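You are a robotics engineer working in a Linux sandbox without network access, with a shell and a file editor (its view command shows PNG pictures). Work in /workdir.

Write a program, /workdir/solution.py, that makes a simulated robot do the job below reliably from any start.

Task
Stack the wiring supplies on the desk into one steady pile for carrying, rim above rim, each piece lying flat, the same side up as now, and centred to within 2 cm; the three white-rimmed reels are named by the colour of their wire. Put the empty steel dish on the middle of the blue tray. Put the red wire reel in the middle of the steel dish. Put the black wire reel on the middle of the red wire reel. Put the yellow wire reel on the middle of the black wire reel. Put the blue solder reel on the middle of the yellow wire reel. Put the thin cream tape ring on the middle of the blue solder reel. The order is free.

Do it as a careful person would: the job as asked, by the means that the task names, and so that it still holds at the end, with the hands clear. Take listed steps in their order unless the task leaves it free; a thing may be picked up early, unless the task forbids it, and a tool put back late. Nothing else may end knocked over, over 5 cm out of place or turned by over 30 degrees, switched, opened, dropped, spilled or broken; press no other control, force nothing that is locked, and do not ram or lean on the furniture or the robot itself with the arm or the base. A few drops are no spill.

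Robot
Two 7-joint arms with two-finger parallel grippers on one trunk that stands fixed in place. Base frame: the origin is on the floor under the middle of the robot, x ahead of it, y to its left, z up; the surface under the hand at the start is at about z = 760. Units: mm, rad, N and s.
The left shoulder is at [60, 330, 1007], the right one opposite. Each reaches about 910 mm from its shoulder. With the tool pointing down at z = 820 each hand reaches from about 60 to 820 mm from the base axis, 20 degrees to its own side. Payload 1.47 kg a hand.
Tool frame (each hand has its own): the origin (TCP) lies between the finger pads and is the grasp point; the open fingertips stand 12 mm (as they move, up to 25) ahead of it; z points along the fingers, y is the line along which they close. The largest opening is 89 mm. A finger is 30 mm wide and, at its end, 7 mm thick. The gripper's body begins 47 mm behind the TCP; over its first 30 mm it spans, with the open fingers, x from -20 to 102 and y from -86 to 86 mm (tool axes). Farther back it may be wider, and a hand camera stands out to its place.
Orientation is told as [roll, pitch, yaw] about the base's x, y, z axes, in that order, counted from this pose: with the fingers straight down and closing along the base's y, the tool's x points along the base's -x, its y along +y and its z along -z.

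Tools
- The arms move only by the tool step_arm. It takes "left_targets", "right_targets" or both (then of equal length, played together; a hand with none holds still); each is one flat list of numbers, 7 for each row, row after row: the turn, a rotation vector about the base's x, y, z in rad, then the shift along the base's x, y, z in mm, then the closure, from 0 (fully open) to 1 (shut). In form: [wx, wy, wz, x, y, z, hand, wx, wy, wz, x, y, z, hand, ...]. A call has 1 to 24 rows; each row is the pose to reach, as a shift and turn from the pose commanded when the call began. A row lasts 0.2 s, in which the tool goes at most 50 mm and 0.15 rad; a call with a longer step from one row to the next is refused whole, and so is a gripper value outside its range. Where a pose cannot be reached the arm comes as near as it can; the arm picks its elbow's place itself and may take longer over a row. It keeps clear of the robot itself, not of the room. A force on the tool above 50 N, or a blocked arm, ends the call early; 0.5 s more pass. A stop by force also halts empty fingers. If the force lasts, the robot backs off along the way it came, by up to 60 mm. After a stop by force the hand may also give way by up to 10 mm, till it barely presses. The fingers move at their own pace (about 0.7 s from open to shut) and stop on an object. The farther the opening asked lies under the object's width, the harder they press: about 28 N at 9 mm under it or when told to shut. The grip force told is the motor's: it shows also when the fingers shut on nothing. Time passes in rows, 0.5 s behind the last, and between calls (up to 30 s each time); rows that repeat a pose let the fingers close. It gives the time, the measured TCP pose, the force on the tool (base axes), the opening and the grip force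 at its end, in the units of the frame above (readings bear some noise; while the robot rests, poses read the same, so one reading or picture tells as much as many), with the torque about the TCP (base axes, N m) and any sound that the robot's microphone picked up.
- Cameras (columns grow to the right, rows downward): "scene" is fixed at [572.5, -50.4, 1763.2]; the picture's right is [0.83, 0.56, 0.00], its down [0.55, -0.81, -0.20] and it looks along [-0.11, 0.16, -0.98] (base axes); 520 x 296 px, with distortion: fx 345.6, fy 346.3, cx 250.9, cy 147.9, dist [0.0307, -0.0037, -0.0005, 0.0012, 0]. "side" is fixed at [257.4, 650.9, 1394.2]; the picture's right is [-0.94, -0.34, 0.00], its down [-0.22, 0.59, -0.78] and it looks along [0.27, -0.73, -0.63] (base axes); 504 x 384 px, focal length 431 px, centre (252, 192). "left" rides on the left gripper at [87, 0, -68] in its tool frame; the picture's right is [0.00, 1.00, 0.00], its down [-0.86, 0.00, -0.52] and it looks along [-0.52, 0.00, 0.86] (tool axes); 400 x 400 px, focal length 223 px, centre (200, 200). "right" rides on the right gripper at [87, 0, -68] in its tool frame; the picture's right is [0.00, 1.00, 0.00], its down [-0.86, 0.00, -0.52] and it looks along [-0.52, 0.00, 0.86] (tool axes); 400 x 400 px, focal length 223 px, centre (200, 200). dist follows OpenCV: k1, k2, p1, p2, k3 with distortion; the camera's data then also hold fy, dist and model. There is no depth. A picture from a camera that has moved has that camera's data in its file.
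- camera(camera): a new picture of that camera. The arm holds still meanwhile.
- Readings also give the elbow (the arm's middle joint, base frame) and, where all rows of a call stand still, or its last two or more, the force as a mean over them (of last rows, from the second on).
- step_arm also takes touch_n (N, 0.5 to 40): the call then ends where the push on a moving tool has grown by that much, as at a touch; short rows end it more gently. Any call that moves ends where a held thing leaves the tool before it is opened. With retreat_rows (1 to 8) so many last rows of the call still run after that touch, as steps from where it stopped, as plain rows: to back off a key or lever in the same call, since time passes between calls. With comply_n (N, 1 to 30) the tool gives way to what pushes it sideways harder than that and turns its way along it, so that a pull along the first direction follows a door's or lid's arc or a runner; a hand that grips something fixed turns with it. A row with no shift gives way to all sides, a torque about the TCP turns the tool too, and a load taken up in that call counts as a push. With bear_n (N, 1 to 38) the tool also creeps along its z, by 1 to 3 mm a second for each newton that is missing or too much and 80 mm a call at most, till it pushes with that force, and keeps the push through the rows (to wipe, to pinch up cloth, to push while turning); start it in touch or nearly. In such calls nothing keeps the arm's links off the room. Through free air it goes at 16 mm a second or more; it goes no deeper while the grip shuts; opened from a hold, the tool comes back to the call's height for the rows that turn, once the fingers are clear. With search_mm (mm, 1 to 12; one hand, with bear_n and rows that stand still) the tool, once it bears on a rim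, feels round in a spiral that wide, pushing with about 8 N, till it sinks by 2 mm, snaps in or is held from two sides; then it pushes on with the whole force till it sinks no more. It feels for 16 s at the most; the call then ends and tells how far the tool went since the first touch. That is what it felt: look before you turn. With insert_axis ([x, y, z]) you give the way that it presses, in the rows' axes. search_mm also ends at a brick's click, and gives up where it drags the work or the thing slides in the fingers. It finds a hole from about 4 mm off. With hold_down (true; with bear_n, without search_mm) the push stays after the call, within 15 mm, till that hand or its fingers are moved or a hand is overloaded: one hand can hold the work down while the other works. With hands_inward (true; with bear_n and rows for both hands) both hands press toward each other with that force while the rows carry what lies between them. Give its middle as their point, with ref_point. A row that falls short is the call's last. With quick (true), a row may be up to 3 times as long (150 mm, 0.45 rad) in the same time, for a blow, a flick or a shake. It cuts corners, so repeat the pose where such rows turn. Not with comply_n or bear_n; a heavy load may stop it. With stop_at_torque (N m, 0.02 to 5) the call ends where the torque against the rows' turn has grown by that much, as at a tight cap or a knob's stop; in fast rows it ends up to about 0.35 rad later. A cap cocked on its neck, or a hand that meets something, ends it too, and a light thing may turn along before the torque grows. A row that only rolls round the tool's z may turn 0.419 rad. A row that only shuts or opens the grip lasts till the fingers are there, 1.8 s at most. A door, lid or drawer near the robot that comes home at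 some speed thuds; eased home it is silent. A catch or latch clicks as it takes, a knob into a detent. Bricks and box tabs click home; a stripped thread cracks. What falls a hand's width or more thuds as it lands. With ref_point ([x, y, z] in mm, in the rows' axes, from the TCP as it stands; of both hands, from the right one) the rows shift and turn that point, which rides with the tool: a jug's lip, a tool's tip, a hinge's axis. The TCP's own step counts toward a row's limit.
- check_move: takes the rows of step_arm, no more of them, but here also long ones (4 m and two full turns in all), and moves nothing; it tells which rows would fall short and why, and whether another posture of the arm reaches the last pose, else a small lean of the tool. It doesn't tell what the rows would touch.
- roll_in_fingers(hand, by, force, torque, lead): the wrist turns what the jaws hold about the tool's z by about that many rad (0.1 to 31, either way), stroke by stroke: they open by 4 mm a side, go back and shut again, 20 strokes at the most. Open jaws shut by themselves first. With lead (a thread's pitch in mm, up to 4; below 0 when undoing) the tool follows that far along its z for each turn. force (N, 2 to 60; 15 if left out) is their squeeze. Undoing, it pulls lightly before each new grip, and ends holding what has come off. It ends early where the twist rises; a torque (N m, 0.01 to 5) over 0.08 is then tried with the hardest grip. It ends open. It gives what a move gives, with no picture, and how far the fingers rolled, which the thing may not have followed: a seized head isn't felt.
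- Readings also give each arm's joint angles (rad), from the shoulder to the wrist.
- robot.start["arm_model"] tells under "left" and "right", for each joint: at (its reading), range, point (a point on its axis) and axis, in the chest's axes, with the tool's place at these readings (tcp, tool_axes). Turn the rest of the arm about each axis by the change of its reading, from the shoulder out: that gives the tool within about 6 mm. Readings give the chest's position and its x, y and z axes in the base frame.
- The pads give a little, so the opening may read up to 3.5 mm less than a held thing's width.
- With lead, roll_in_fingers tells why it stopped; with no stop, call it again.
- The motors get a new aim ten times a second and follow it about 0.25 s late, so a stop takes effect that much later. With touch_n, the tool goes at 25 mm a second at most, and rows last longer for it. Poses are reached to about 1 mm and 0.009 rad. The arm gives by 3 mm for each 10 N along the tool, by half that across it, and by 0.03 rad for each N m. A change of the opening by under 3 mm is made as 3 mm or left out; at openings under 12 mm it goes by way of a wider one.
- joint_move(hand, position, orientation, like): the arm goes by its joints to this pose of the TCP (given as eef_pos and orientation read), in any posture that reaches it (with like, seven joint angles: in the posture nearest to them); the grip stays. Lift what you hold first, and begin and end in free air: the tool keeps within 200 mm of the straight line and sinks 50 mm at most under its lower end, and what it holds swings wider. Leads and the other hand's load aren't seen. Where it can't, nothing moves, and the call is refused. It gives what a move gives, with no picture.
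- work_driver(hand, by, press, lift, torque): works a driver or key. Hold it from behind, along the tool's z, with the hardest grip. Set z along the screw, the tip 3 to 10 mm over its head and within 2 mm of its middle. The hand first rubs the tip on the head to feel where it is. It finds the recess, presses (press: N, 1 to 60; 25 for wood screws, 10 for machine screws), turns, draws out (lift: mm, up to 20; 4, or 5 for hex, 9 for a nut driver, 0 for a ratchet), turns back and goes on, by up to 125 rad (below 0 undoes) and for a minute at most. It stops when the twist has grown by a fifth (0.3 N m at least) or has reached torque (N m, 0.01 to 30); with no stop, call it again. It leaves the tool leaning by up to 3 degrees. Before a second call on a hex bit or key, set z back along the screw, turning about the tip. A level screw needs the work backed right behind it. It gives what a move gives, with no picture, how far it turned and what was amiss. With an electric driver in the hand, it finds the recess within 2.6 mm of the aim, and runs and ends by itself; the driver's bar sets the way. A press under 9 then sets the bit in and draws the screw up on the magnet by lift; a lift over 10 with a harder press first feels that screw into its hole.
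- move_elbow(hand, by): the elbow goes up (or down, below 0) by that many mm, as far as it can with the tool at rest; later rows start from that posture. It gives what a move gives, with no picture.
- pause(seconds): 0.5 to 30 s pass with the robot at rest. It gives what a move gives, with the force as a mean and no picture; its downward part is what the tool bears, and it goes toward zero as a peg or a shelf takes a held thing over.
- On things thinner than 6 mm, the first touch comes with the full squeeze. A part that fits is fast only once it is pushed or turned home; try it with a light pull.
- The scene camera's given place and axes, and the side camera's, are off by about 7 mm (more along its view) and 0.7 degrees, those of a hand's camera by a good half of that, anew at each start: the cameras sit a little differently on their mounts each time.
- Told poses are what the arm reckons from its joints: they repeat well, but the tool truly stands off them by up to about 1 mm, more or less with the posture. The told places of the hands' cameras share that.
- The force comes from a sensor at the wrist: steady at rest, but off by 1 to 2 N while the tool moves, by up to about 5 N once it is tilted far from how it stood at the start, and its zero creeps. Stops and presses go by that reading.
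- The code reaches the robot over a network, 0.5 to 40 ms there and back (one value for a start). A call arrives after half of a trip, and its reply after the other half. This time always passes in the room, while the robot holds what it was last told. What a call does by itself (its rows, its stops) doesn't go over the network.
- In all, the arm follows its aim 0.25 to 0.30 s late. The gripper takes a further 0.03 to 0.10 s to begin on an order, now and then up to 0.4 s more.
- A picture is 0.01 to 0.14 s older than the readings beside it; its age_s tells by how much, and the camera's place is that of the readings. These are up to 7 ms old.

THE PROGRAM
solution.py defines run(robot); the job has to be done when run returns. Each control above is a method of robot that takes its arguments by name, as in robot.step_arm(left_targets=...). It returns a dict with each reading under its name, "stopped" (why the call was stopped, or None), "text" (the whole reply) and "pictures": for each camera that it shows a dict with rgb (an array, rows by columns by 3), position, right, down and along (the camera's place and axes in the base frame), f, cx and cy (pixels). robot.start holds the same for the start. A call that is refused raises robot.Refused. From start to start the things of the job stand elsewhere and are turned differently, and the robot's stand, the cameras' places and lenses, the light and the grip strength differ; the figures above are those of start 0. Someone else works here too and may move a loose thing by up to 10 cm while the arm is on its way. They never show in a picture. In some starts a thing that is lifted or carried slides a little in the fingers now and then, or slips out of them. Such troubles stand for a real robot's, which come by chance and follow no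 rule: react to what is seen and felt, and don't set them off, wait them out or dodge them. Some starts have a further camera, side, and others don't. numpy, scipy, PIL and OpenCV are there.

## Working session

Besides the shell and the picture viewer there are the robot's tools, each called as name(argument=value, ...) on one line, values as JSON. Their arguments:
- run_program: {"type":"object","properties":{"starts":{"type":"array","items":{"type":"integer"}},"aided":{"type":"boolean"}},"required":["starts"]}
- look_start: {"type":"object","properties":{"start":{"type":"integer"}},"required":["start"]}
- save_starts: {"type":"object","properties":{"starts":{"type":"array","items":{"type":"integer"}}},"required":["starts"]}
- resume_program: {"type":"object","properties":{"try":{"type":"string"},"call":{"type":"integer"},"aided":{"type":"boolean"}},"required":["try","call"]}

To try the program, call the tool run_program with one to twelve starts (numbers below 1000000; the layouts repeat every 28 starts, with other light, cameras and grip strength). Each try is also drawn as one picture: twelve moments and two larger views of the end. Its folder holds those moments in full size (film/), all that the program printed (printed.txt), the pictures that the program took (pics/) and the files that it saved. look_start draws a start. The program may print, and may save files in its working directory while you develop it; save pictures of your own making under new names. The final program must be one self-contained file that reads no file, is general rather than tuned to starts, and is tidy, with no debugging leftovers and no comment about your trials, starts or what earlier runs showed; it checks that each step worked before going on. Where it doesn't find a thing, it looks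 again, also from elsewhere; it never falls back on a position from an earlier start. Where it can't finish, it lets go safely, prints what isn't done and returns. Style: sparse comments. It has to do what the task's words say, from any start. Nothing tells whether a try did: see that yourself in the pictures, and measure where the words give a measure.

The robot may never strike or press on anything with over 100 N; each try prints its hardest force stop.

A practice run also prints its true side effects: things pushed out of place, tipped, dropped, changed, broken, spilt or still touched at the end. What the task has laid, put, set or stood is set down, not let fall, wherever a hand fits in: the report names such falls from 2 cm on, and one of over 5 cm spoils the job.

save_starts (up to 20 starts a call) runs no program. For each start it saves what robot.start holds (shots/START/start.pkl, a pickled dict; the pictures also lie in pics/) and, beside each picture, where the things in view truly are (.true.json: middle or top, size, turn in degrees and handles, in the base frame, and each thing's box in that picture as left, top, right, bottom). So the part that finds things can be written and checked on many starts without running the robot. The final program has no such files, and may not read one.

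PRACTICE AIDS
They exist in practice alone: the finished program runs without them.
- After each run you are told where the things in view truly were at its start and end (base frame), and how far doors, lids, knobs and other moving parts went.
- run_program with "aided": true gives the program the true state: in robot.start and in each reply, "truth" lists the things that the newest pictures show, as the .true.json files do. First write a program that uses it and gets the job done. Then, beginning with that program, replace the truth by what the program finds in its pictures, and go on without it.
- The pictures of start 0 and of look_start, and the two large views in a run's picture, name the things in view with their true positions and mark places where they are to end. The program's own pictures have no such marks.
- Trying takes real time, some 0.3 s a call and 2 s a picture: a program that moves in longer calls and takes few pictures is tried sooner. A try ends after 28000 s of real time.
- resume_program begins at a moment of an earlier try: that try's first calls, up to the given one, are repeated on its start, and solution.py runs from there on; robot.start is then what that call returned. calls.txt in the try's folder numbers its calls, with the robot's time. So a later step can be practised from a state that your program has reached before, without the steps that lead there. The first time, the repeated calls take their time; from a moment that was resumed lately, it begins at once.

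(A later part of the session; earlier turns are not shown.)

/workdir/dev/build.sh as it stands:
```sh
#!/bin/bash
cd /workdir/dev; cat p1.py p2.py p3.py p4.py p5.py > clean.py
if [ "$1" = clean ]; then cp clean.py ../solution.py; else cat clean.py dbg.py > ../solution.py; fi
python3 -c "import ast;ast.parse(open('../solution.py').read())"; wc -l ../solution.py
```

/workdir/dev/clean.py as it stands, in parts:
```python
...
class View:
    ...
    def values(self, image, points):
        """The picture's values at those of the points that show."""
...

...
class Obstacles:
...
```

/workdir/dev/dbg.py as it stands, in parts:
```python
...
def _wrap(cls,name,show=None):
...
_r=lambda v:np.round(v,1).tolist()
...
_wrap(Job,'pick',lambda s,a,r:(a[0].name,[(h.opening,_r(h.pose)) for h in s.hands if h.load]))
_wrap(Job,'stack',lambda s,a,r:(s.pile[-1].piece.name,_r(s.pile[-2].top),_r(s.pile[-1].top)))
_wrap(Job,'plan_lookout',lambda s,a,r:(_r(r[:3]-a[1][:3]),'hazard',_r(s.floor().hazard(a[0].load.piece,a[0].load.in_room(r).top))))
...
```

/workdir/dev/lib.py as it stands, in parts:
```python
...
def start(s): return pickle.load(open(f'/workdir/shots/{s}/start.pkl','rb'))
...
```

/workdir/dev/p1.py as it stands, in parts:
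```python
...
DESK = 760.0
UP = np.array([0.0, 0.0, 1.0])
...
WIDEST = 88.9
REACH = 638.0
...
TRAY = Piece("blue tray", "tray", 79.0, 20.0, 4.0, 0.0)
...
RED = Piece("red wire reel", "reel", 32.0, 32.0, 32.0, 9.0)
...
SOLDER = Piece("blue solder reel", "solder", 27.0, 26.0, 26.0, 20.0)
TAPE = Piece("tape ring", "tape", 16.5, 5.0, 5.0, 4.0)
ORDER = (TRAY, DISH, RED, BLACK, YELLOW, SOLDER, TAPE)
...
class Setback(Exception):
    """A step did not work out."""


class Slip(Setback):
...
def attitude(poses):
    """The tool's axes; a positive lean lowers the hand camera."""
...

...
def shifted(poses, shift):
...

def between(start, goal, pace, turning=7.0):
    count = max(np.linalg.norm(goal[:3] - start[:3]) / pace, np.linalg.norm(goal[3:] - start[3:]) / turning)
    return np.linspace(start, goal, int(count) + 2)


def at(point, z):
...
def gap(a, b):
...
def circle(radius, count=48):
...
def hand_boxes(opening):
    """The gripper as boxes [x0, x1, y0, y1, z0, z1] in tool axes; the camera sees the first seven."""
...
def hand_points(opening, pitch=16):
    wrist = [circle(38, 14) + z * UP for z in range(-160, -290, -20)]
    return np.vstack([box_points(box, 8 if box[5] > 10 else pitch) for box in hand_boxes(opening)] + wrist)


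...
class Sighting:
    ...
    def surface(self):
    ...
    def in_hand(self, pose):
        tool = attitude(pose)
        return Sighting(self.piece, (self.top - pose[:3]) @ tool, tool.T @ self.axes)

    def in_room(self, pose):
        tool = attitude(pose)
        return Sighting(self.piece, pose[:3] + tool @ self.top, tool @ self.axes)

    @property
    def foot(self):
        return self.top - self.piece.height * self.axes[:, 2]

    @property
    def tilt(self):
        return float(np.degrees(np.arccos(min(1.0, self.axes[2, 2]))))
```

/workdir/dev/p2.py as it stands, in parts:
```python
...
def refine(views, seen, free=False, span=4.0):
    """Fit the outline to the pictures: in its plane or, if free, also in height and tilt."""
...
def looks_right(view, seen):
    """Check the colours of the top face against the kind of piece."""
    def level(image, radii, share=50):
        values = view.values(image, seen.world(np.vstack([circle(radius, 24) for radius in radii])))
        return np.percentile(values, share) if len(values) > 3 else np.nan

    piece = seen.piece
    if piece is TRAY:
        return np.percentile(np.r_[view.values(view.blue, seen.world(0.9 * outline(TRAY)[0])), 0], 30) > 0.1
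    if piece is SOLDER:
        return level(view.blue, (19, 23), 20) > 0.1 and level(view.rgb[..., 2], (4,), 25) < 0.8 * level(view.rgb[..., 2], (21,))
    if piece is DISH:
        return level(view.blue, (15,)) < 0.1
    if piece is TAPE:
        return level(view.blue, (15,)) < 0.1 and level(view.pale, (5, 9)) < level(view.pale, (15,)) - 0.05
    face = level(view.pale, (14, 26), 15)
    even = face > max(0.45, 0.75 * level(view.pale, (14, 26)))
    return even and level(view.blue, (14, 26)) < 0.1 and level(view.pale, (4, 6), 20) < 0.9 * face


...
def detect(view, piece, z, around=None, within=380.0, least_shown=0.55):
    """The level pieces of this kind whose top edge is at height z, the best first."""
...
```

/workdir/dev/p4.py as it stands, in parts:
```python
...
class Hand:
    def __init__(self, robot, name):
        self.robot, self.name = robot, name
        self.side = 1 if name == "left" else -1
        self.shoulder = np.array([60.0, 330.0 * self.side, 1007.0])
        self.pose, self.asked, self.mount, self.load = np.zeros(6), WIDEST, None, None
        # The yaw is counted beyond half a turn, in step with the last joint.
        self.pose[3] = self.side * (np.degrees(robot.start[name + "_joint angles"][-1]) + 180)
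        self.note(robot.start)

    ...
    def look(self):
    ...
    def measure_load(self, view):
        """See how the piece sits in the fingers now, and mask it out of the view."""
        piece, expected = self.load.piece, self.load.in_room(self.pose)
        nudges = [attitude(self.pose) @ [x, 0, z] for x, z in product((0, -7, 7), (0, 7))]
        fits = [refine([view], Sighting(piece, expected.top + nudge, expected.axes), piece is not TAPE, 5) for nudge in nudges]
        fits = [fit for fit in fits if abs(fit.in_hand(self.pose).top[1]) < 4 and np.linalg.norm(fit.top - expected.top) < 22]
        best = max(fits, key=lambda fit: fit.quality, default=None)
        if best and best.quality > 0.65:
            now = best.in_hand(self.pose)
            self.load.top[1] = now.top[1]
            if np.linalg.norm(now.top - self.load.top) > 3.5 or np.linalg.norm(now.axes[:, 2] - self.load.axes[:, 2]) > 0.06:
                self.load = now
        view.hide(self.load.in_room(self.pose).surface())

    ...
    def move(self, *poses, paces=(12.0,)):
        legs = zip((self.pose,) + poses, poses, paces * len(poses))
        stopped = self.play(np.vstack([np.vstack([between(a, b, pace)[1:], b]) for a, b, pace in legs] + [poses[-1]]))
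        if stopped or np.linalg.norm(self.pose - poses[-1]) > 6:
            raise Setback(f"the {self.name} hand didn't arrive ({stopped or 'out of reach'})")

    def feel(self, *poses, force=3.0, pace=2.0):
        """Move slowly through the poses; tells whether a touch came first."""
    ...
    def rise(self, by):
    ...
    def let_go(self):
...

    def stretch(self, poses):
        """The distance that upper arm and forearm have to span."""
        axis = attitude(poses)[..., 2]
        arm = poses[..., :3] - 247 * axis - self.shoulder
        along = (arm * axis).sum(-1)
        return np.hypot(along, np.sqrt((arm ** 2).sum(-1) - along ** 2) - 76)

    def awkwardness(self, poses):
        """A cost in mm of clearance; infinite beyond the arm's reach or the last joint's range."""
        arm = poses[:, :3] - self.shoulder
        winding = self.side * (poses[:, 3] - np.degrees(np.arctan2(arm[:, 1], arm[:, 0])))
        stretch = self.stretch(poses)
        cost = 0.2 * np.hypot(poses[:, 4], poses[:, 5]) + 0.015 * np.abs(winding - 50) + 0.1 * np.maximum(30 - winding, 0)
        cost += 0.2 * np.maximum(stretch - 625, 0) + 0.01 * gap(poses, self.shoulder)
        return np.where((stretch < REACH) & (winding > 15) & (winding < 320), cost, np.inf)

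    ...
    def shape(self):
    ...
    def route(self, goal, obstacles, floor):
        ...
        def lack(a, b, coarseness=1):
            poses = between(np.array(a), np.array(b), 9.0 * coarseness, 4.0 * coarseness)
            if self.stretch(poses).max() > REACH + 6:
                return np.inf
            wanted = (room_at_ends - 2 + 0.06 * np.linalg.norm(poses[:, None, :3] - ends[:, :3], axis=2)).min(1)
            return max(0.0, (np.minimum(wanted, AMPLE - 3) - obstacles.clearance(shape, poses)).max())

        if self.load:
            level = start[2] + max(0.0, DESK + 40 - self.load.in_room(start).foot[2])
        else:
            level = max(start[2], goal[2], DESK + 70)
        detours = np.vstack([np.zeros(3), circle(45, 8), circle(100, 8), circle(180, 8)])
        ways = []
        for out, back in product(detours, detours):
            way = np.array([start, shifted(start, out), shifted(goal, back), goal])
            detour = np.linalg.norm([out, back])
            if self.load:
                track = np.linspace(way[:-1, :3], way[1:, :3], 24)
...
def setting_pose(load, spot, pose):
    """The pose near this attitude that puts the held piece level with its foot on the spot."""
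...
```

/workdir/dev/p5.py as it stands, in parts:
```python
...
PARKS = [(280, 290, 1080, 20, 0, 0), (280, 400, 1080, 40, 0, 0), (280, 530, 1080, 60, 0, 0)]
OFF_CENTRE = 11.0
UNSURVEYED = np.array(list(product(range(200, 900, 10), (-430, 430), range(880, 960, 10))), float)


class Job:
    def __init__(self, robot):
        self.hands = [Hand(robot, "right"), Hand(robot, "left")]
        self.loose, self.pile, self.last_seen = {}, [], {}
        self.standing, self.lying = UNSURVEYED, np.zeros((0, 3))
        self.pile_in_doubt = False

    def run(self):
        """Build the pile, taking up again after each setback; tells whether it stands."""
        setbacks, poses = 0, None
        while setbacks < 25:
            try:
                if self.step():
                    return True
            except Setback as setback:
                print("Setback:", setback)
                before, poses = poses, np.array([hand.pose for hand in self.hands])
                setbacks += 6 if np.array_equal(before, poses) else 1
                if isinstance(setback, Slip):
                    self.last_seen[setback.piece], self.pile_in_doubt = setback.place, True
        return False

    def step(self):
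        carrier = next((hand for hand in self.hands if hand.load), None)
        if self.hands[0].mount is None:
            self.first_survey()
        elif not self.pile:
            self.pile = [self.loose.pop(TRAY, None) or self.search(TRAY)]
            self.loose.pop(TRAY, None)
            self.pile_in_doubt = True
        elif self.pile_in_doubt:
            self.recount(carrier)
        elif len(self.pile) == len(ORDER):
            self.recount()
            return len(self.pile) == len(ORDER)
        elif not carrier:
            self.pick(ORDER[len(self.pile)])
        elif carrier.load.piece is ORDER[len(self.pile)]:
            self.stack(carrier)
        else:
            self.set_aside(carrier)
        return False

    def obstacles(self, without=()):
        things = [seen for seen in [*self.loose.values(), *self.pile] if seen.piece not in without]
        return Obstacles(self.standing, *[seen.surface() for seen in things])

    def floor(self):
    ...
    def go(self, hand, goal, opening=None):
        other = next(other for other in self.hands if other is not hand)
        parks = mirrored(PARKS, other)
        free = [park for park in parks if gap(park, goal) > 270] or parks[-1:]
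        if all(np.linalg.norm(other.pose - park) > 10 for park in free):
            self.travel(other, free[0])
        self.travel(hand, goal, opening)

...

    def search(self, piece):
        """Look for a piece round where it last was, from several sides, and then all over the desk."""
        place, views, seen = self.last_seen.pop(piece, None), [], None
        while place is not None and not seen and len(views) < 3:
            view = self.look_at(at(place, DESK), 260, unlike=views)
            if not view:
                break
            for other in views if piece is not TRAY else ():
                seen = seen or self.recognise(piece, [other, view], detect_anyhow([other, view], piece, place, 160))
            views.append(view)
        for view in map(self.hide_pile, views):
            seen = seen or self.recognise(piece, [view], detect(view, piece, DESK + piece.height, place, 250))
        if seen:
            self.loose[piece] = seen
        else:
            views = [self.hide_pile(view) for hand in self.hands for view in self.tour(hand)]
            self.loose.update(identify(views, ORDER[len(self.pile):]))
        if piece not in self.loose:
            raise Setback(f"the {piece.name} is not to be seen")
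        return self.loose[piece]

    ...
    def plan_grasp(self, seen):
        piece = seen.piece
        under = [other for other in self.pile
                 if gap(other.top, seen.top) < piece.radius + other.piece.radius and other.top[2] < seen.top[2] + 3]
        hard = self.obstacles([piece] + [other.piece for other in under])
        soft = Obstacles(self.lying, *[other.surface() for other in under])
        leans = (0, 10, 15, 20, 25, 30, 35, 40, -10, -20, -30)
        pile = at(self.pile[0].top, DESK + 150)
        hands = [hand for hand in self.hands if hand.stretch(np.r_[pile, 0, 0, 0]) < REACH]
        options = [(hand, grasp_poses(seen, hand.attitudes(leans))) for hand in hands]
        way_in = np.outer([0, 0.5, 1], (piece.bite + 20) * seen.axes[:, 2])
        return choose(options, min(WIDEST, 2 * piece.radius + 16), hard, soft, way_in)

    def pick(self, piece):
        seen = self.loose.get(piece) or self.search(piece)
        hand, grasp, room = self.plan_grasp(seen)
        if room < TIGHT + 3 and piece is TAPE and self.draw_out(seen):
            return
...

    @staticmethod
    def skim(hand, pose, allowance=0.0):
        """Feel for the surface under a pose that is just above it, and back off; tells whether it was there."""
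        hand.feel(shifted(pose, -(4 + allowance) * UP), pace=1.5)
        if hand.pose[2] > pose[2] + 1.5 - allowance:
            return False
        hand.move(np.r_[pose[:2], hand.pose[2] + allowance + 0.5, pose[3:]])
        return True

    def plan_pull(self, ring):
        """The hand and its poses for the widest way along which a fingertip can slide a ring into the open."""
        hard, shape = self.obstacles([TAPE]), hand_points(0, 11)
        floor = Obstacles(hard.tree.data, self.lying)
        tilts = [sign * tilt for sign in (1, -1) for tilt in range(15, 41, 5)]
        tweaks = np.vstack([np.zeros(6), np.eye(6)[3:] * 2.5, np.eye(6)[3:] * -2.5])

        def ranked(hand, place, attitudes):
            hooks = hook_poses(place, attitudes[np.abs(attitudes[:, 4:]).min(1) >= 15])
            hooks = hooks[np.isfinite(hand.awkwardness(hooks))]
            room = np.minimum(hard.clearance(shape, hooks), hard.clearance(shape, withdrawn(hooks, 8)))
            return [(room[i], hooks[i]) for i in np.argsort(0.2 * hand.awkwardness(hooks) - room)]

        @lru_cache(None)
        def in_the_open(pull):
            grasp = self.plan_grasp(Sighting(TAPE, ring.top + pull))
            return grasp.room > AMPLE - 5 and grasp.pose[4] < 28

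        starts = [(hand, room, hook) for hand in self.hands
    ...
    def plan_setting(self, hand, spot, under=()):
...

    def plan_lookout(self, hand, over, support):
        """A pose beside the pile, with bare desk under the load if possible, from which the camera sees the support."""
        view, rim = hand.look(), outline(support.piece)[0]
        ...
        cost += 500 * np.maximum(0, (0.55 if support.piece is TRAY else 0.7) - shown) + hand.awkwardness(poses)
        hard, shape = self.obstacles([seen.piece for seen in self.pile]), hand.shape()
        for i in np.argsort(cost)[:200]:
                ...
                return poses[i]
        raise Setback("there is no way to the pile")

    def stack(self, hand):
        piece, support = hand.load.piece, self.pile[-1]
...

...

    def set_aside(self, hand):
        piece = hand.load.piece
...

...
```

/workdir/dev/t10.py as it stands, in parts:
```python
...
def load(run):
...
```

View /workdir/dev/o.png

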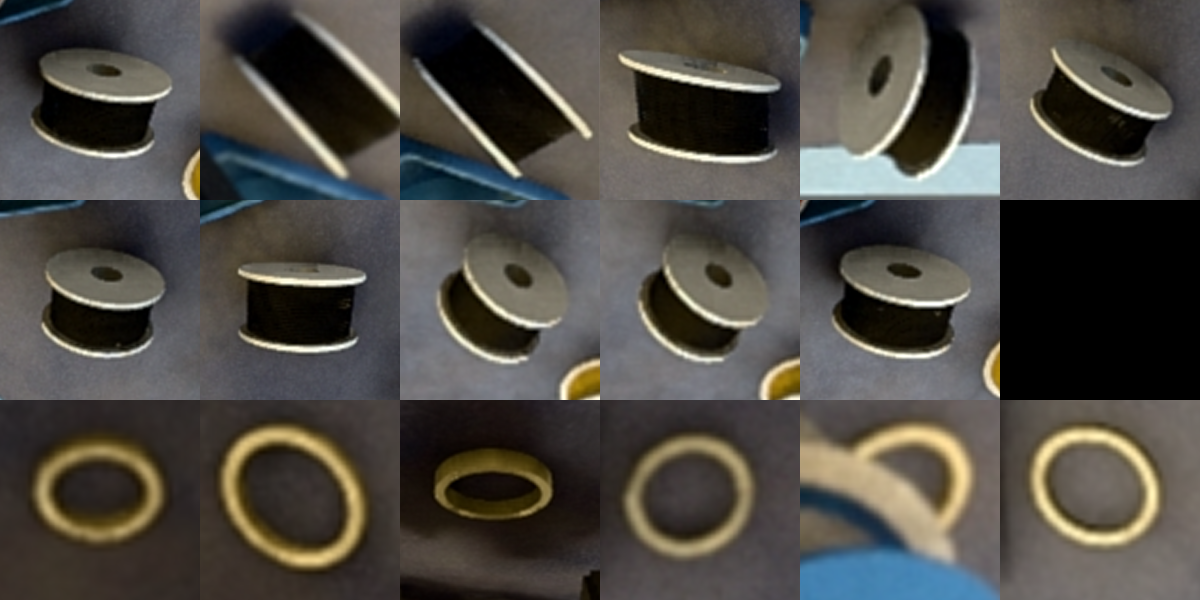

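```bash
cd /workdir/dev; mkdir -p bak; cp p?.py bak/; cat > ed.py <<'E'
def sub(f,a,b,n=1):
    s=open(f).read(); assert s.count(a)>=1,(f,a); assert n!=1 or s.count(a)==1,(f,a,s.count(a)); open(f,'w').write(s.replace(a,b))
E
cat > e1.py <<'E'
from ed import sub
sub('p4.py','''        nudges = [attitude(self.pose) @ [x, 0, z] for x, z in product((0, -7, 7), (0, 7))]
''','''        up = expected.axes[:, 2]
        across = np.cross(attitude(self.pose)[:, 1], up)
        nudges = [aside * across - down * up for aside, down in product((0, -7, 7), np.arange(0, piece.bite, 7))]
''')
sub('p4.py','np.linalg.norm(fit.top - expected.top) < 22]','np.linalg.norm(fit.top - expected.top) < 26]')
sub('p4.py','''        self.pose, self.asked, self.mount, self.load = np.zeros(6), WIDEST, None, None
''','''        self.pose, self.asked, self.mount, self.load = np.zeros(6), WIDEST, None, None
        self.unreached = []
''')
sub('p4.py','''        if stopped or np.linalg.norm(self.pose - poses[-1]) > 6:
''','''        if stopped or np.linalg.norm(self.pose - poses[-1]) > 6:
            self.unreached.append(poses[-1])
''')
sub('p4.py','''        return np.where((stretch < REACH)''','''        for pose in self.unreached:
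            cost[np.linalg.norm((poses - pose) * [0.3, 0.3, 0.1, 1, 1, 1], axis=1) < 18] += 100
        return np.where((stretch < REACH)''')
sub('p4.py','''            level = start[2] + max(0.0, DESK + 40 - self.load.in_room(start).foot[2])
''','''            lowest = self.load.in_room(start).surface()[:, 2].min()
            level = start[2] + max(0.0, DESK + (25 if self.load.piece is TAPE else 38) - lowest)
''')
sub('p4.py','''    def stretch(self, poses):
        """The distance that upper arm and forearm have to span."""
        axis = attitude(poses)[..., 2]
        arm = poses[..., :3] - 247 * axis - self.shoulder
''','''    def stretch(self, poses):
        """The distance that upper arm and forearm have to span."""
        axis, arm = attitude(poses)[..., 2], wrist(poses) - self.shoulder
''')
sub('p1.py','''def between(start''','''def wrist(poses):
    return poses[..., :3] - 247 * attitude(poses)[..., 2]


def between(start''')
sub('p1.py','''    wrist = [circle(38, 14) + z * UP for z in range(-160, -290, -20)]''','''    flange = [circle(38, 14) + z * UP for z in range(-160, -290, -20)]''')
sub('p1.py','hand_boxes(opening)] + wrist)','hand_boxes(opening)] + flange)')
sub('p2.py','''        return level(view.blue, (19, 23), 20) > 0.1 and level(view.rgb[..., 2], (4,), 25) < 0.8 * level(view.rgb[..., 2], (21,))''',
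'''        blue = view.rgb[..., 2]
        return level(view.blue, (21, 24), 30) > 0.1 and level(blue, (4,), 25) < 0.8 * level(blue, (22,))''')
sub('p5.py','if gap(park, goal) > 270]','if min(gap(park, goal), gap(park, wrist(goal))) > 270]')
sub('p5.py','''        self.pile_in_doubt = False

    def run''','''        self.pile_in_doubt, self.ring_tries = False, 3

    def run''')
sub('p5.py','setbacks += 6 if np.array_equal(before, poses) else 1','setbacks += 4 if np.array_equal(before, poses) else setback.weight')
sub('p1.py','''    """A step did not work out."""

''','''    """A step did not work out; the weight tells how much of the patience that takes."""

    def __init__(self, message, weight=1):
        super().__init__(message)
        self.weight = weight

''')
sub('p5.py','''is not to be seen")''','''is not to be seen", weight=7)''')
sub('p5.py','''        elif not carrier:
            self.pick(ORDER[len(self.pile)])
        elif carrier.load.piece is ORDER[len(self.pile)]:
            self.stack(carrier)
        else:
            self.set_aside(carrier)
        return False
''','''        else:
            self.build(carrier)
        return False

    def build(self, carrier):
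        piece, support = ORDER[len(self.pile)], self.pile[-1]
        # The fingers barely hold the thin ring, so it rides up on the solder reel where it can.
        if piece is SOLDER and self.ring_tries:
            solder = self.loose.get(SOLDER) if carrier else self.locate(SOLDER)
            if solder and not solder.tilt and solder.foot[2] == DESK:
                piece, support = TAPE, solder
        if not carrier:
            self.pick(piece)
        elif carrier.load.piece is not piece:
            self.set_aside(carrier)
        elif support is self.pile[-1]:
            self.add_to_pile(carrier)
        else:
            self.put_ring_on_solder(carrier)
''')
sub('p5.py','''            self.pile = [self.loose.pop(TRAY, None) or self.search(TRAY)]
            self.loose.pop(TRAY, None)
            self.pile_in_doubt = True
''','''            self.pile, self.pile_in_doubt = [self.locate(TRAY)], True
            del self.loose[TRAY]
''')
sub('p5.py','''    def search(self, piece):
        """Look for a piece round where it last was, from several sides, and then all over the desk."""
''','''    def locate(self, piece):
        """Where a piece is; a lost one is looked for round its last place, from several sides, then all over the desk."""
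        if piece in self.loose:
            return self.loose[piece]
''')
sub('p5.py','seen = self.loose.get(piece) or self.search(piece)','seen = self.locate(piece)')
sub('p5.py','leans = (0, 10, 15, 20, 25, 30, 35, 40, -10, -20, -30)','leans = (0, 2, 10, 15, 20, 25, 30, 35, 40, -2, -10, -20, -30)')
s=open('p5.py').read()
a=s.index('    @staticmethod\n    def lower('); b=s.index('    def plan_lookout')
s=s[:a]+'''    @staticmethod
    def lower(hand, spot, rim):
        """From above, set the load on the spot, which may lie sunk under a rim at that height, and let go."""
        def rests():
            # Fingers round a reel in the dish meet the dish's rim just before the reel meets its floor.
            return hand.load.in_room(hand.pose).foot[2] - spot[2] < (12 if piece is RED else 6)

        piece, above = hand.load.piece, at(spot, rim + HOVER)
        over = setting_pose(hand.load, above, hand.pose)
        if over[2] > hand.pose[2] + 3:
            hand.rise(over[2] - hand.pose[2])
        hand.move(np.r_[over[:2], max(over[2], hand.pose[2]), over[3:]], over, paces=(28.0, 12.0))
        hand.look()
        over = setting_pose(hand.load, at(spot, hand.load.in_room(hand.pose).foot[2]), hand.pose)
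        if np.linalg.norm(over - hand.pose) > 1.5:
            hand.move(over)
        touched = hand.feel(setting_pose(hand.load, spot - 7 * UP, hand.pose))
        if touched and not rests():
            hand.look()
        if not touched or not rests():
            hand.move(setting_pose(hand.load, above + 8 * UP, hand.pose))
            raise Setback(f"the {piece.name} didn't come to rest where it should")
        hand.rise(0.7)
        hand.let_go()
        hand.rise(piece.bite + 25)

'''+s[b:]
a=s.index('    def stack('); b=s.index('    def set_aside')
s=s[:a]+'''    def approach(self, hand, support, under):
        """Bring the load up beside its support; returns the support as it is seen from there, or None."""
        pose = self.plan_setting(hand, support.seat, under)
        over = shifted(pose, support.top - support.seat + HOVER * UP)
        self.go(hand, self.plan_lookout(hand, over, support, under))
        return next(iter(detect(hand.look(), support.piece, support.top[2], support.top, 12, 0.4)), None)

    def stack(self, hand, support):
        """Set the load on the middle of its support, and see that it lies there."""
        piece = hand.load.piece
        self.last_seen[piece] = support.top
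        self.lower(hand, support.seat, support.top[2])
        view = hand.look()
        for level in detect(view, piece, support.seat[2] + piece.height, support.top, 45)[:1]:
            seen = level if piece is TAPE else refine([view], level, free=True)
            if gap(level.top, support.top) < OFF_CENTRE and seen.tilt < 7 and abs(seen.top[2] - level.top[2]) < 7:
                return level
            self.loose[piece] = seen
        raise Setback(f"the {piece.name} doesn't lie flat on the middle of the {support.piece.name}")

    def add_to_pile(self, hand):
        support = self.approach(hand, self.pile[-1], self.pile)
        self.pile_in_doubt = True
        if not support:
            raise Setback(f"the {self.pile[-1].piece.name} is not where it was")
        self.pile[-1] = support
        self.pile.append(self.stack(hand, support))
        self.pile_in_doubt = self.pile[-1].piece is SOLDER

    def put_ring_on_solder(self, hand):
        self.ring_tries -= 1
        solder = self.approach(hand, self.loose[SOLDER], [self.loose[SOLDER]])
        if not solder:
            self.last_seen[SOLDER] = self.loose.pop(SOLDER).top
            raise Setback(f"the {SOLDER.name} is not where it was")
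        self.loose[SOLDER] = solder
        self.stack(hand, solder)
        self.ring_tries = 0

'''+s[b:]
open('p5.py','w').write(s)
sub('p5.py','def plan_lookout(self, hand, over, support):','def plan_lookout(self, hand, over, support, under):')
sub('p5.py','"""A pose beside the pile, with bare desk under the load if possible, from which the camera sees the support."""','"""A pose beside the support, with bare desk under the load if possible, from which the camera sees it."""')
sub('p5.py','hard, shape = self.obstacles([seen.piece for seen in self.pile]), hand.shape()','hard, shape = self.obstacles([seen.piece for seen in under]), hand.shape()')
sub('p5.py','raise Setback("there is no way to the pile")','raise Setback(f"there is no way to the {support.piece.name}")')
sub('p5.py','OFF_CENTRE = 11.0\n','OFF_CENTRE = 11.0\nHOVER = 13.0\n')
sub('p1.py','''    @property
    def tilt(self):''','''    @property
    def seat(self):
        return self.foot + self.piece.seat * self.axes[:, 2]

    @property
    def tilt(self):''')
sub('dbg.py',"_wrap(Job,'stack',lambda s,a,r:(s.pile[-1].piece.name,_r(s.pile[-2].top),_r(s.pile[-1].top)))","_wrap(Job,'stack',lambda s,a,r:(r.piece.name,_r(a[1].top),_r(r.top)))")
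E
python3 e1.py; ./build.sh; cat t17.py
```

```text
1276 ../solution.py
from t10 import *
# dry run of the carry planning
j=load('009_start48'); V=calibrated('009_start48'); j.pile=[j.loose.pop(TRAY)]
for piece in ORDER[1:]:
    seen=j.loose[piece]; t=time.time(); hand,g,room=j.plan_grasp(seen); del j.loose[piece]
    hand.pose=g; hand.opening=2*piece.radius; hand.load=seen.in_hand(g); hand.pose=shifted(g,8*UP)
    def look():
        tool=attitude(hand.pose); pic=dict(rgb=np.zeros((400,400,3)),position=hand.pose[:3]+tool@CAMERA,right=tool@[0,1,0],down=tool@[-.856,0,-.517],along=tool@[-.517,0,.856],f=223,cx=200,cy=200)
        v=View(pic,hand.pose,hand.opening,np.zeros(6)); v.hide(hand.load.in_room(hand.pose).surface()); return v
    hand.look=look
    sup=j.pile[-1]; sunk=(sup.piece.height-sup.piece.seat)*UP; pose=j.plan_setting(hand,sup.top-sunk,j.pile); over=shifted(pose,sunk+10*UP)
    lo=j.plan_lookout(hand,over,sup); t1=time.time(); w=hand.route(lo,j.obstacles(),j.floor())
    tr=np.vstack([between(a,b,5) for a,b in zip([hand.pose,*w],[*w,lo])]); hz=j.floor().hazard(piece,tr[:,:3])
    hand.pose=lo; shown=look().visible(sup.world(outline(sup.piece)[0])).mean()
    print(piece.name,hand.name,'lookout',lo-over,'shown %.2f'%shown,'from',g[:3],'via',w[0][:3],w[1][:3],'to',lo[:3],'exposed %d of %d'%(hz.sum()*5,len(hz)*5),'%.1f %.1f'%(t1-t,time.time()-t1))
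    hand.load=None; j.pile.append(Sighting(piece,at(sup.top,PILED_TOP[piece])))
```

```bash
cd /workdir/dev; cat > e2.py <<'E'
from ed import sub
sub('p5.py','solder.foot[2] == DESK','solder.foot[2] < DESK + 3')
sub('p5.py','''        def rests():
            # Fingers round a reel in the dish meet the dish's rim just before the reel meets its floor.
            return hand.load.in_room(hand.pose).foot[2] - spot[2] < (12 if piece is RED else 6)
''','''        def perched():
            # Fingers round a reel in the dish meet the dish's rim just before the reel meets its floor.
            return rim > spot[2] + 1 and hand.load.in_room(hand.pose).foot[2] > spot[2] + (12 if piece is RED else 6)
''')
sub('p5.py','if touched and not rests():','if touched and perched():')
sub('p5.py','if not touched or not rests():','if not touched or perched():')
sub('p5.py','"""Set the load on the middle of its support, and see that it lies there."""','"""Set the load on the middle of its support; returns it as it lies there, or None if it doesn\'t."""')
sub('p5.py','''            self.loose[piece] = seen
        raise Setback(f"the {piece.name} doesn't lie flat on the middle of the {support.piece.name}")
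''','''            self.loose[piece] = seen
        return None
''')
sub('p5.py','''        support = self.approach(hand, self.pile[-1], self.pile)
''','''        piece, support = hand.load.piece, self.approach(hand, self.pile[-1], self.pile)
''')
sub('p5.py','''        self.pile.append(self.stack(hand, support))
        self.pile_in_doubt = self.pile[-1].piece is SOLDER
''','''        seen = self.stack(hand, support)
        if not seen:
            raise Setback(f"the {piece.name} doesn't lie flat on the middle of the {support.piece.name}")
        self.pile.append(seen)
        self.pile_in_doubt = piece is SOLDER
''')
sub('p5.py','''        self.stack(hand, solder)
        self.ring_tries = 0
''','''        if self.stack(hand, solder) or TAPE not in self.loose:
            self.ring_tries = 0
''')
sub('p5.py','''        under = [other for other in self.pile
                 if gap(other.top, seen.top) < piece.radius + other.piece.radius and other.top[2] < seen.top[2] + 3]
''','''        under = [other for other in self.known([piece])
                 if gap(other.top, seen.top) < piece.radius + other.piece.radius and other.top[2] < seen.top[2] + 3]
''')
sub('p5.py','''    def obstacles(self, without=()):
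        things = [seen for seen in [*self.loose.values(), *self.pile] if seen.piece not in without]
        return Obstacles(self.standing, *[seen.surface() for seen in things])
''','''    def known(self, without):
        return [seen for seen in [*self.loose.values(), *self.pile] if seen.piece not in without]

    def obstacles(self, without=()):
        return Obstacles(self.standing, *[seen.surface() for seen in self.known(without)])
''')
sub('dbg.py',"(r.piece.name,_r(a[1].top),_r(r.top))","(_r(a[1].top),r and (r.piece.name,_r(r.top)))")
E
python3 e2.py; ./build.sh; grep -n "" ../runs/011_start39/events.txt | sed -n '70,82p' | cut -c1-150; cat ../runs/011_start39/calls.txt | sed -n '160,166p'
```

```text
1281 ../solution.py
70:[144 t284] plan_setting [339.8, -75.8, 891.4, -10.0, 0.3, 0.0] cpu0.0
71:[145 t284] measure_load ([-0.1, 0.2, 1.4], 'tilt', 0.0) cpu0.0
72:[145 t284] plan_lookout ([0.0, 90.0, 0.0], 'hazard', 0.0) cpu0.1
73:[145 t284] route ('left', [[333, 39, 852], [340, 59, 852], [340, 14, 901, -10, 0, 0]]) cpu0.2
74:[147 t290] measure_load ([-0.1, -0.2, 1.4], 'tilt', 0.2) cpu0.0
75:[149 t292] measure_load ([-0.1, -0.2, 1.4], 'tilt', 0.2) cpu0.0
76:[150 t294]    stop: stopped in row 7 (left hand): the force on the tool changed by as much as was asked; the commanded pose now lies on the row's l
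77:[151 t295] feel (True, 'goal', [337.5, -75.4, 884.4, -9.9, 0.1, 0.2], 'short', [1.0, -1.1, 6.9]) cpu0.0
78:[155 t300] stack ('blue solder reel', [337.5, -75.5, 864.0], [336.7, -75.7, 890.0]) cpu0.5
79:[155 t300] plan_grasp ('tape ring', 'left', [829.7, 251.7, 789.9, 10.0, 30.0, 0.0], 6.5) cpu0.3
80:[155 t300] plan_grasp ('tape ring', 'left', [827.9, 220.0, 789.9, 40.0, 35.0, 0.0], 10.2) cpu0.3
81:[155 t300] plan_grasp ('tape ring', 'left', [816.3, 222.0, 789.7, 10.0, 25.0, -0.0], 9.6) cpu0.3
82:[155 t300] plan_grasp ('tape ring', 'left', [827.9, 205.0, 789.9, 40.0, 35.0, 0.0], 8.5) cpu0.2
160 329.2 s step_arm
161 330.4 s step_arm
162 334.1 s step_arm
163 335.4 s step_arm
164 340.9 s step_arm
165 342.8 s step_arm
166 344.6 s step_arm
```

run_program(starts=[39,29,5])

```text
start 39: the program ran to its end; ended at 529 s after 258 calls; force stops 0; side effects: none; picture: runs/012_start39/film.png
truly, at the start (base frame, mm): steel dish middle [474.0, 229.0, 776.0], turned 60.0 degrees; parts tray middle [339.0, -75.0, 770.0], turned 175.0 degrees; wire reel middle [620.0, 50.0, 776.0], turned 90.0 degrees; wire reel middle [414.0, -213.0, 776.0], turned 151.0 degrees; wire reel middle [618.0, -177.0, 776.0], turned 17.0 degrees; solder reel middle [333.0, 39.0, 773.0], turned -162.0 degrees; tape roll middle [828.0, 251.0, 762.0], turned 131.0 degrees; charging lead middle [517.0, 331.0, 762.0]; charging lead plug middle [598.0, 286.0, 763.0], turned -82.0 degrees; screen wipe middle [625.0, 200.0, 763.0], its own corners [[649.0, 184.0, 762.0], [646.0, 219.0, 762.0], [601.0, 216.0, 767.0], [605.0, 181.0, 771.0]], 100% lying open; screen wipe middle [628.0, 179.0, 762.0], its own corners [[668.0, 173.0, 760.0], [620.0, 218.0, 761.0], [590.0,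 184.0, 771.0], [636.0, 139.0, 762.0]], 100% lying open; screen wipe middle [651.0, 171.0, 761.0], its own corners [[689.0, 158.0, 761.0], [678.0, 201.0, 760.0], [614.0, 184.0, 765.0], [625.0, 141.0, 763.0]], 100% lying open; lens protector pack middle [718.0, 304.0, 807.0], turned 105.0 degrees; lens film card middle [621.0, 380.0, 761.0], turned 75.0 degrees; screen protector sleeve middle [606.0, 425.0, 763.0], turned 85.0 degrees; phone charger middle [734.0, 242.0, 770.0], turned 88.0 degrees
truly, at the end (base frame, mm): steel dish middle [339.0, -75.0, 780.0], turned 85.0 degrees; parts tray middle [339.0, -75.0, 770.0], turned 175.0 degrees; wire reel middle [338.0, -76.0, 784.0], turned 71.0 degrees; wire reel middle [338.0, -75.0, 816.0], turned 172.0 degrees; wire reel middle [341.0, -76.0, 848.0], turned 28.0 degrees; solder reel middle [343.0, -77.0, 877.0], turned -44.0 degrees; tape roll middle [342.0, -81.0, 892.0], turned -176.0 degrees; video signal meter middle [540.0, 620.0, 992.0], turned 85.0 degrees; microfibre cloth middle [447.0, -368.0, 761.0], its own corners [[548.0, -448.0, 761.0], [529.0, -272.0, 761.0], [352.0, -290.0, 761.0], [371.0, -466.0, 761.0]], 100% lying open; channel dial middle [565.0, 636.0, 985.0], turned to 0.0 degrees (shut 0.0, open 180.0); charging lead middle [517.0, 331.0, 762.0]; battery charger plug middle [387.0, 810.0, 1018.0], turned 90.0 degrees
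truly, parts that move: flight stack case lid turns from 0 (shut) to 170 (open) degrees: -0 at the start, -0 to -0 on the way, -0 at the end; first drone motor bell turns from 0 (shut) to 360 (open) degrees: -0 at the start, -0 to -0 on the way, -0 at the end; second drone motor bell turns from 0 (shut) to 360 (open) degrees: 0 at the start, 0 to 0 on the way, 0 at the end; channel dial turns from 0 (shut) to 180 (open) degrees: 0 at the start, 0 to 0 on the way, 0 at the end
[127 t252] Setback: the yellow wire reel slipped out of the fingers
[180 t380] Setback: the tape ring slipped out of the fingers
[221 t453] Setback: the blue solder reel slipped out of the fingers
[258 t529] The pile is complete.
calls 258 pics 74 cpu 63 wall 384

start 29: the program ran to its end; ended at 641 s after 255 calls; force stops 0; side effects: none; picture: runs/012_start29/film.png
truly, at the start (base frame, mm): steel dish middle [403.0, 223.0, 776.0], turned 172.0 degrees; parts tray middle [363.0, -223.0, 770.0], turned 67.0 degrees; wire reel middle [604.0, -1.0, 776.0], turned -167.0 degrees; wire reel middle [510.0, -190.0, 776.0], turned 90.0 degrees; wire reel middle [597.0, -160.0, 776.0], turned -91.0 degrees; solder reel middle [337.0, -48.0, 773.0], turned -1.0 degrees; tape roll middle [837.0, 282.0, 762.0], turned -17.0 degrees; charging lead middle [517.0, 281.0, 762.0]; charging lead plug middle [598.0, 236.0, 763.0], turned -82.0 degrees; screen wipe middle [625.0, 150.0, 763.0], its own corners [[649.0, 134.0, 762.0], [646.0, 169.0, 762.0], [601.0, 166.0, 767.0], [605.0, 131.0, 771.0]], 100% lying open; screen wipe middle [628.0, 129.0, 762.0], its own corners [[668.0, 123.0, 760.0], [620.0, 168.0, 761.0], [590.0, 134.0, 771.0], [636.0, 89.0, 762.0]], 100%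 lying open; screen wipe middle [651.0, 121.0, 761.0], its own corners [[689.0, 108.0, 761.0], [678.0, 151.0, 760.0], [614.0, 134.0, 765.0], [625.0, 91.0, 763.0]], 100% lying open; microfibre cloth middle [447.0, -418.0, 761.0], its own corners [[548.0, -498.0, 761.0], [529.0, -322.0, 761.0], [352.0, -340.0, 761.0], [371.0, -516.0, 761.0]], 100% lying open; lens film card middle [621.0, 330.0, 761.0], turned 75.0 degrees; lens protector pack middle [718.0, 254.0, 807.0], turned 105.0 degrees; screen protector sleeve middle [606.0, 375.0, 763.0], turned 85.0 degrees
truly, at the end (base frame, mm): steel dish middle [362.0, -220.0, 780.0], turned 135.0 degrees; parts tray middle [363.0, -223.0, 770.0], turned 67.0 degrees; wire reel middle [363.0, -220.0, 784.0], turned 173.0 degrees; wire reel middle [364.0, -220.0, 816.0], turned 76.0 degrees; wire reel middle [364.0, -220.0, 848.0], turned -91.0 degrees; solder reel middle [364.0, -220.0, 877.0], turned -31.0 degrees; tape roll middle [363.0, -219.0, 892.0], turned -106.0 degrees; microfibre cloth middle [447.0, -418.0, 761.0], its own corners [[548.0, -498.0, 761.0], [529.0, -322.0, 761.0], [352.0, -340.0, 761.0], [371.0, -516.0, 761.0]], 100% lying open; charging lead middle [517.0, 281.0, 762.0]; video signal meter middle [540.0, 570.0, 992.0], turned 85.0 degrees; channel dial middle [565.0, 586.0, 985.0], turned to 0.0 degrees (shut 0.0, open 180.0)
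truly, parts that move: channel dial turns from 0 (shut) to 180 (open) degrees: 0 at the start, 0 to 0 on the way, 0 at the end; flight stack case lid turns from 0 (shut) to 170 (open) degrees: -0 at the start, -0 to -0 on the way, -0 at the end; first drone motor bell turns from 0 (shut) to 360 (open) degrees: -0 at the start, -0 to -0 on the way, -0 at the end; second drone motor bell turns from 0 (shut) to 360 (open) degrees: 0 at the start, 0 to 0 on the way, 0 at the end
[255 t641] The pile is complete.
calls 255 pics 65 cpu 110 wall 466

start 5: the program ran to its end; ended at 334 s after 178 calls; force stops 0; side effects: none; picture: runs/012_start5/film.png
truly, at the start (base frame, mm): steel dish middle [296.0, 144.0, 776.0], turned -125.0 degrees; parts tray middle [410.0, -72.0, 770.0], turned -4.0 degrees; wire reel middle [570.0, 0.0, 776.0], turned 90.0 degrees; wire reel middle [384.0, -199.0, 776.0], turned 71.0 degrees; wire reel middle [571.0, -111.0, 776.0], turned -17.0 degrees; solder reel middle [289.0, 14.0, 773.0], turned 115.0 degrees; tape roll middle [598.0, 208.0, 762.0], turned 134.0 degrees; charging lead middle [467.0, 281.0, 762.0]; charging lead plug middle [548.0, 236.0, 763.0], turned -82.0 degrees; screen wipe middle [575.0, 150.0, 763.0], its own corners [[599.0, 134.0, 762.0], [596.0, 169.0, 762.0], [551.0, 166.0, 767.0], [555.0, 131.0, 771.0]], 100% lying open; screen wipe middle [578.0, 129.0, 762.0], its own corners [[618.0, 123.0, 760.0], [570.0, 168.0, 761.0], [540.0, 134.0, 771.0], [586.0, 89.0, 762.0]], 100% lying open; screen wipe middle [601.0, 121.0, 761.0], its own corners [[639.0, 108.0, 761.0], [628.0, 151.0, 760.0], [564.0, 134.0, 765.0], [575.0, 91.0, 763.0]], 100% lying open; lens protector pack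 middle [668.0, 254.0, 807.0], turned 105.0 degrees; lens film card middle [571.0, 330.0, 761.0], turned 75.0 degrees; camera glass sleeve middle [683.0, 283.0, 804.0], turned 94.0 degrees; screen protector sleeve middle [556.0, 375.0, 763.0], turned 85.0 degrees
truly, at the end (base frame, mm): steel dish middle [410.0, -73.0, 780.0], turned -75.0 degrees; parts tray middle [410.0, -72.0, 770.0], turned -4.0 degrees; wire reel middle [411.0, -72.0, 784.0], turned 101.0 degrees; wire reel middle [410.0, -73.0, 816.0], turned 99.0 degrees; wire reel middle [410.0, -74.0, 848.0], turned 5.0 degrees; solder reel middle [410.0, -74.0, 877.0], turned 108.0 degrees; tape roll middle [410.0, -74.0, 892.0], turned 67.0 degrees; microfibre cloth middle [397.0, -418.0, 761.0], its own corners [[498.0, -498.0, 761.0], [479.0, -322.0, 761.0], [302.0, -340.0, 761.0], [321.0, -516.0, 761.0]], 100% lying open; charging lead middle [467.0, 281.0, 762.0]; video signal meter middle [490.0, 570.0, 992.0], turned 85.0 degrees; channel dial middle [515.0, 586.0, 985.0], turned to 0.0 degrees (shut 0.0, open 180.0); screen protector sleeve middle [556.0, 375.0, 763.0], turned 85.0 degrees; lens film card middle [571.0, 330.0, 761.0], turned 75.0 degrees; screen protector sleeve middle [577.0, 378.0, 765.0], turned 84.0 degrees
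truly, parts that move: channel dial turns from 0 (shut) to 180 (open) degrees: 0 at the start, 0 to 0 on the way, 0 at the end; flight stack case lid turns from 0 (shut) to 170 (open) degrees: -0 at the start, -0 to -0 on the way, -0 at the end; first drone motor bell turns from 0 (shut) to 360 (open) degrees: -0 at the start, -0 to -0 on the way, -0 at the end; second drone motor bell turns from 0 (shut) to 360 (open) degrees: 0 at the start, 0 to 0 on the way, 0 at the end
[178 t334] The pile is complete.
calls 178 pics 57 cpu 34 wall 240
```

```bash
cd /workdir; cat > dev/ev.sh <<'E'
#!/bin/bash
# ev.sh run from to : condensed events
awk -v a=$2 -v b=$3 '{n=substr($1,2)+0; if(n>=a&&n<=b) print}' /workdir/runs/$1/events.txt | grep -v "route (\|stop: stopped in row .*force on the tool changed" | awk '{k=$1" "$3; if($3=="plan_grasp"&&k==p) next; p=k; print}' | sed 's/ cpu0.[0-9]$//; s/\.0\([],)]\)/\1/g' | cut -c1-${4:-150}
E
chmod +x dev/ev.sh; dev/ev.sh 012_start29 135 230; echo; dev/ev.sh 012_start39 205 260
```

```text
[142 t306] feel (False, 'goal', [832.1, 277.5, 791.4, 270, 15, 20], 'short', [-0, -0.1, -0.2])
[143 t308] feel (True, 'goal', [832.9, 277, 785.4, 270, 15, 20], 'short', [0.5, 0.1, 3])
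[145 t310] feel (True, 'goal', [787.3, 52.7, 788.6, 262.5, 15, 20], 'short', [45.2, 211.2, 0])
[148 t322] draw_out True cpu15.7
[148 t322] pick ('tape ring', []) cpu16.0
[155 t346] recognise ('tape ring', 2, ([838.2, 269.2, 765], 0, 100, 100))
[155 t346] plan_grasp ('tape ring', 'left', [838.1, 269.2, 789.9, 40, 30, 0], 1.6)
[162 t392] feel (False, 'goal', [832.4, 267.4, 792, 270, 20, 20], 'short', [0.3, 0, -0.6])
[163 t393] feel (False, 'goal', [833.2, 266.6, 786, 270, 20, 20], 'short', [-0.1, 0.5, 2.4])
[165 t395] feel (True, 'goal', [787.8, 54.8, 787.9, 265, 15, 20], 'short', [44.7, 203.4, 0.9])
[167 t406] draw_out True cpu16.3
[167 t406] pick ('tape ring', []) cpu20.2
[174 t429] recognise ('tape ring', 2, ([838.3, 261.8, 765], 0, 100, 100))
[174 t429] plan_grasp ('tape ring', 'left', [839.6, 262.5, 789.7, 30, 25, -0], 0.4)
[179 t467] feel (False, 'goal', [832.5, 259.9, 792, 90, -20, -20], 'short', [0.2, 0.1, -0.3])
[180 t468] feel (True, 'goal', [833.3, 259.2, 786, 90, -20, -20], 'short', [-0, 0.2, 2.6])
[182 t472] feel (True, 'goal', [788.2, 78.2, 788.3, 87.5, -17.5, -20], 'short', [44.3, 152.6, 1])
[184 t480] draw_out True cpu16.4
[184 t480] pick ('tape ring', []) cpu20.5
[190 t494] recognise ('tape ring', 2, ([840.1, 236.7, 765], 0, 100, 100))
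[190 t494] plan_grasp ('tape ring', 'left', [840, 236.6, 789.9, 30, 30, 0], 1.9)
[194 t526] feel (False, 'goal', [834.3, 241, 791.4, 90, 15, -20], 'short', [-0.6, 0.1, -0.2])
[195 t528] feel (True, 'goal', [835.1, 241.5, 785.4, 90, 15, -20], 'short', [0.5, 0.1, 2.6])
[198 t538] feel (False, 'goal', [789.5, 92.1, 788.1, 85, 15, -22.5], 'short', [0.2, 0.3, -0.5])
[199 t539] draw_out True cpu13.9
[199 t539] pick ('tape ring', []) cpu17.0
[206 t555] recognise ('tape ring', 2, ([799.3, 91.8, 765], 0, 100, 100))
[206 t555] plan_grasp ('tape ring', 'left', [800.6, 92.3, 789.7, 20, 25, 0], 25)
[210 t567] recognise ('tape ring', 1, ([799.4, 91.8, 765], 0, 100, 100))
[212 t572] feel (True, 'goal', [800.7, 92.3, 784, 20, 25, 0], 'short', [0.8, 0.3, 3.7])
[215 t576] pick ('tape ring', [(32.8, [800.6, 92.4, 797.7, 19.7, 25.1, -0.3])]) cpu3.4
[215 t576] plan_setting [336.9, -48.7, 815.7, 0, 25.1, 0]
[216 t576] measure_load ([11.2, -0.5, 22], 'tilt', 0)
[216 t576] plan_lookout ([52, 30, 0], 'hazard', 0)
[219 t582] measure_load ([11.2, -0.5, 22], 'tilt', 0.4)
[221 t584] measure_load ([11.2, -0.5, 22], 'tilt', 0.4)
[223 t588] feel (True, 'goal', [337.6, -48.3, 808.7, 0.2, 25.2, 0.1], 'short', [0.3, -0.2, 7.8])
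[227 t592] stack ([336.9, -48.8, 786], ('tape ring', [337.2, -49.3, 791]))
[227 t592] plan_grasp ('blue solder reel', 'right', [336.9, -48.8, 787.9, 0, -0, 0], 25)

[205 t433] measure_load ([-7.9, 0, 20.6], 'tilt', 0.4)
[207 t436] feel (True, 'goal', [328.8, 32.7, 804.8, 50.2, -2.3, -0.1], 'short', [0.1, -0.3, 7])
[211 t440] stack ([333.3, 38.1, 786], ('tape ring', [334.1, 37.7, 791]))
[211 t440] plan_grasp ('blue solder reel', 'left', [333.3, 38.1, 787.9, 50, -0, 0], 25)
[214 t444] recognise ('blue solder reel', 1, ([332.8, 38.2, 786], 0, 98.6, 100))
[216 t447] feel (False, 'goal', [332.8, 38.2, 787.9, 50, -0, 0], 'short', [-0.3, -0, -0])
[218 t450] pick ('blue solder reel', [(54, [332.6, 38.6, 796.4, 50.3, -0.2, -0.3])])
[218 t450] plan_setting [337.8, -74, 891.8, -10, -0.2, 0]
[219 t450] measure_load ([-0.3, -0.4, 1.8], 'tilt', 0)
[219 t450] plan_lookout ([0, 90, 0], 'hazard', 0)
[220 t452]    stop: stopped in row 7 (left hand): the held thing left the tool; the commanded pose is now the measured one
[221 t453] Setback: the blue solder reel slipped out of the fingers
[225 t464] recount (5, [338.1, -74.5, 780], [338.1, -74.5, 864])
[231 t477] recognise ('blue solder reel', 2, ([337.2, 33.1, 786], 0, 100, 100))
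[231 t477] plan_grasp ('blue solder reel', 'right', [341.8, 38.6, 788.5, -130, -2, 0], 25)
[236 t495] recognise ('blue solder reel', 1, ([338.4, 32.4, 786], 0, 93.1, 100))
[238 t498] feel (False, 'goal', [343, 37.9, 788.5, -130, -2, 0], 'short', [0.5, 0.1, 0.1])
[240 t501] pick ('blue solder reel', [(53.6, [343.7, 37.5, 796.6, -130, -1.9, 0])]) cpu2.8
[240 t501] plan_setting [330.7, -73.2, 892.6, -10, -1.9, 0]
[241 t501] measure_load ([3.5, -1.9, -6.8], 'tilt', 5)
[241 t501] plan_lookout ([0, 90, 0], 'hazard', 0)
[244 t509] measure_load ([-4.9, 0.3, 0.7], 'tilt', 0.7)
[246 t511] measure_load ([-4.9, 0.3, 0.7], 'tilt', 0.7)
[248 t514] feel (True, 'goal', [335.6, -76.6, 883.9, -9.9, -2.2, 0.2], 'short', [0.7, -0.1, 8.8])
[252 t519] stack ([340.7, -77.3, 864], ('blue solder reel', [343.5, -77.6, 890]))
[255 t524] recount (7, [337.9, -73.9, 780], [337.9, -73.9, 895])
[257 t526] recount (7, [338.1, -73.6, 780], [338.1, -73.6, 895])
[258 t529] The pile is complete.
```

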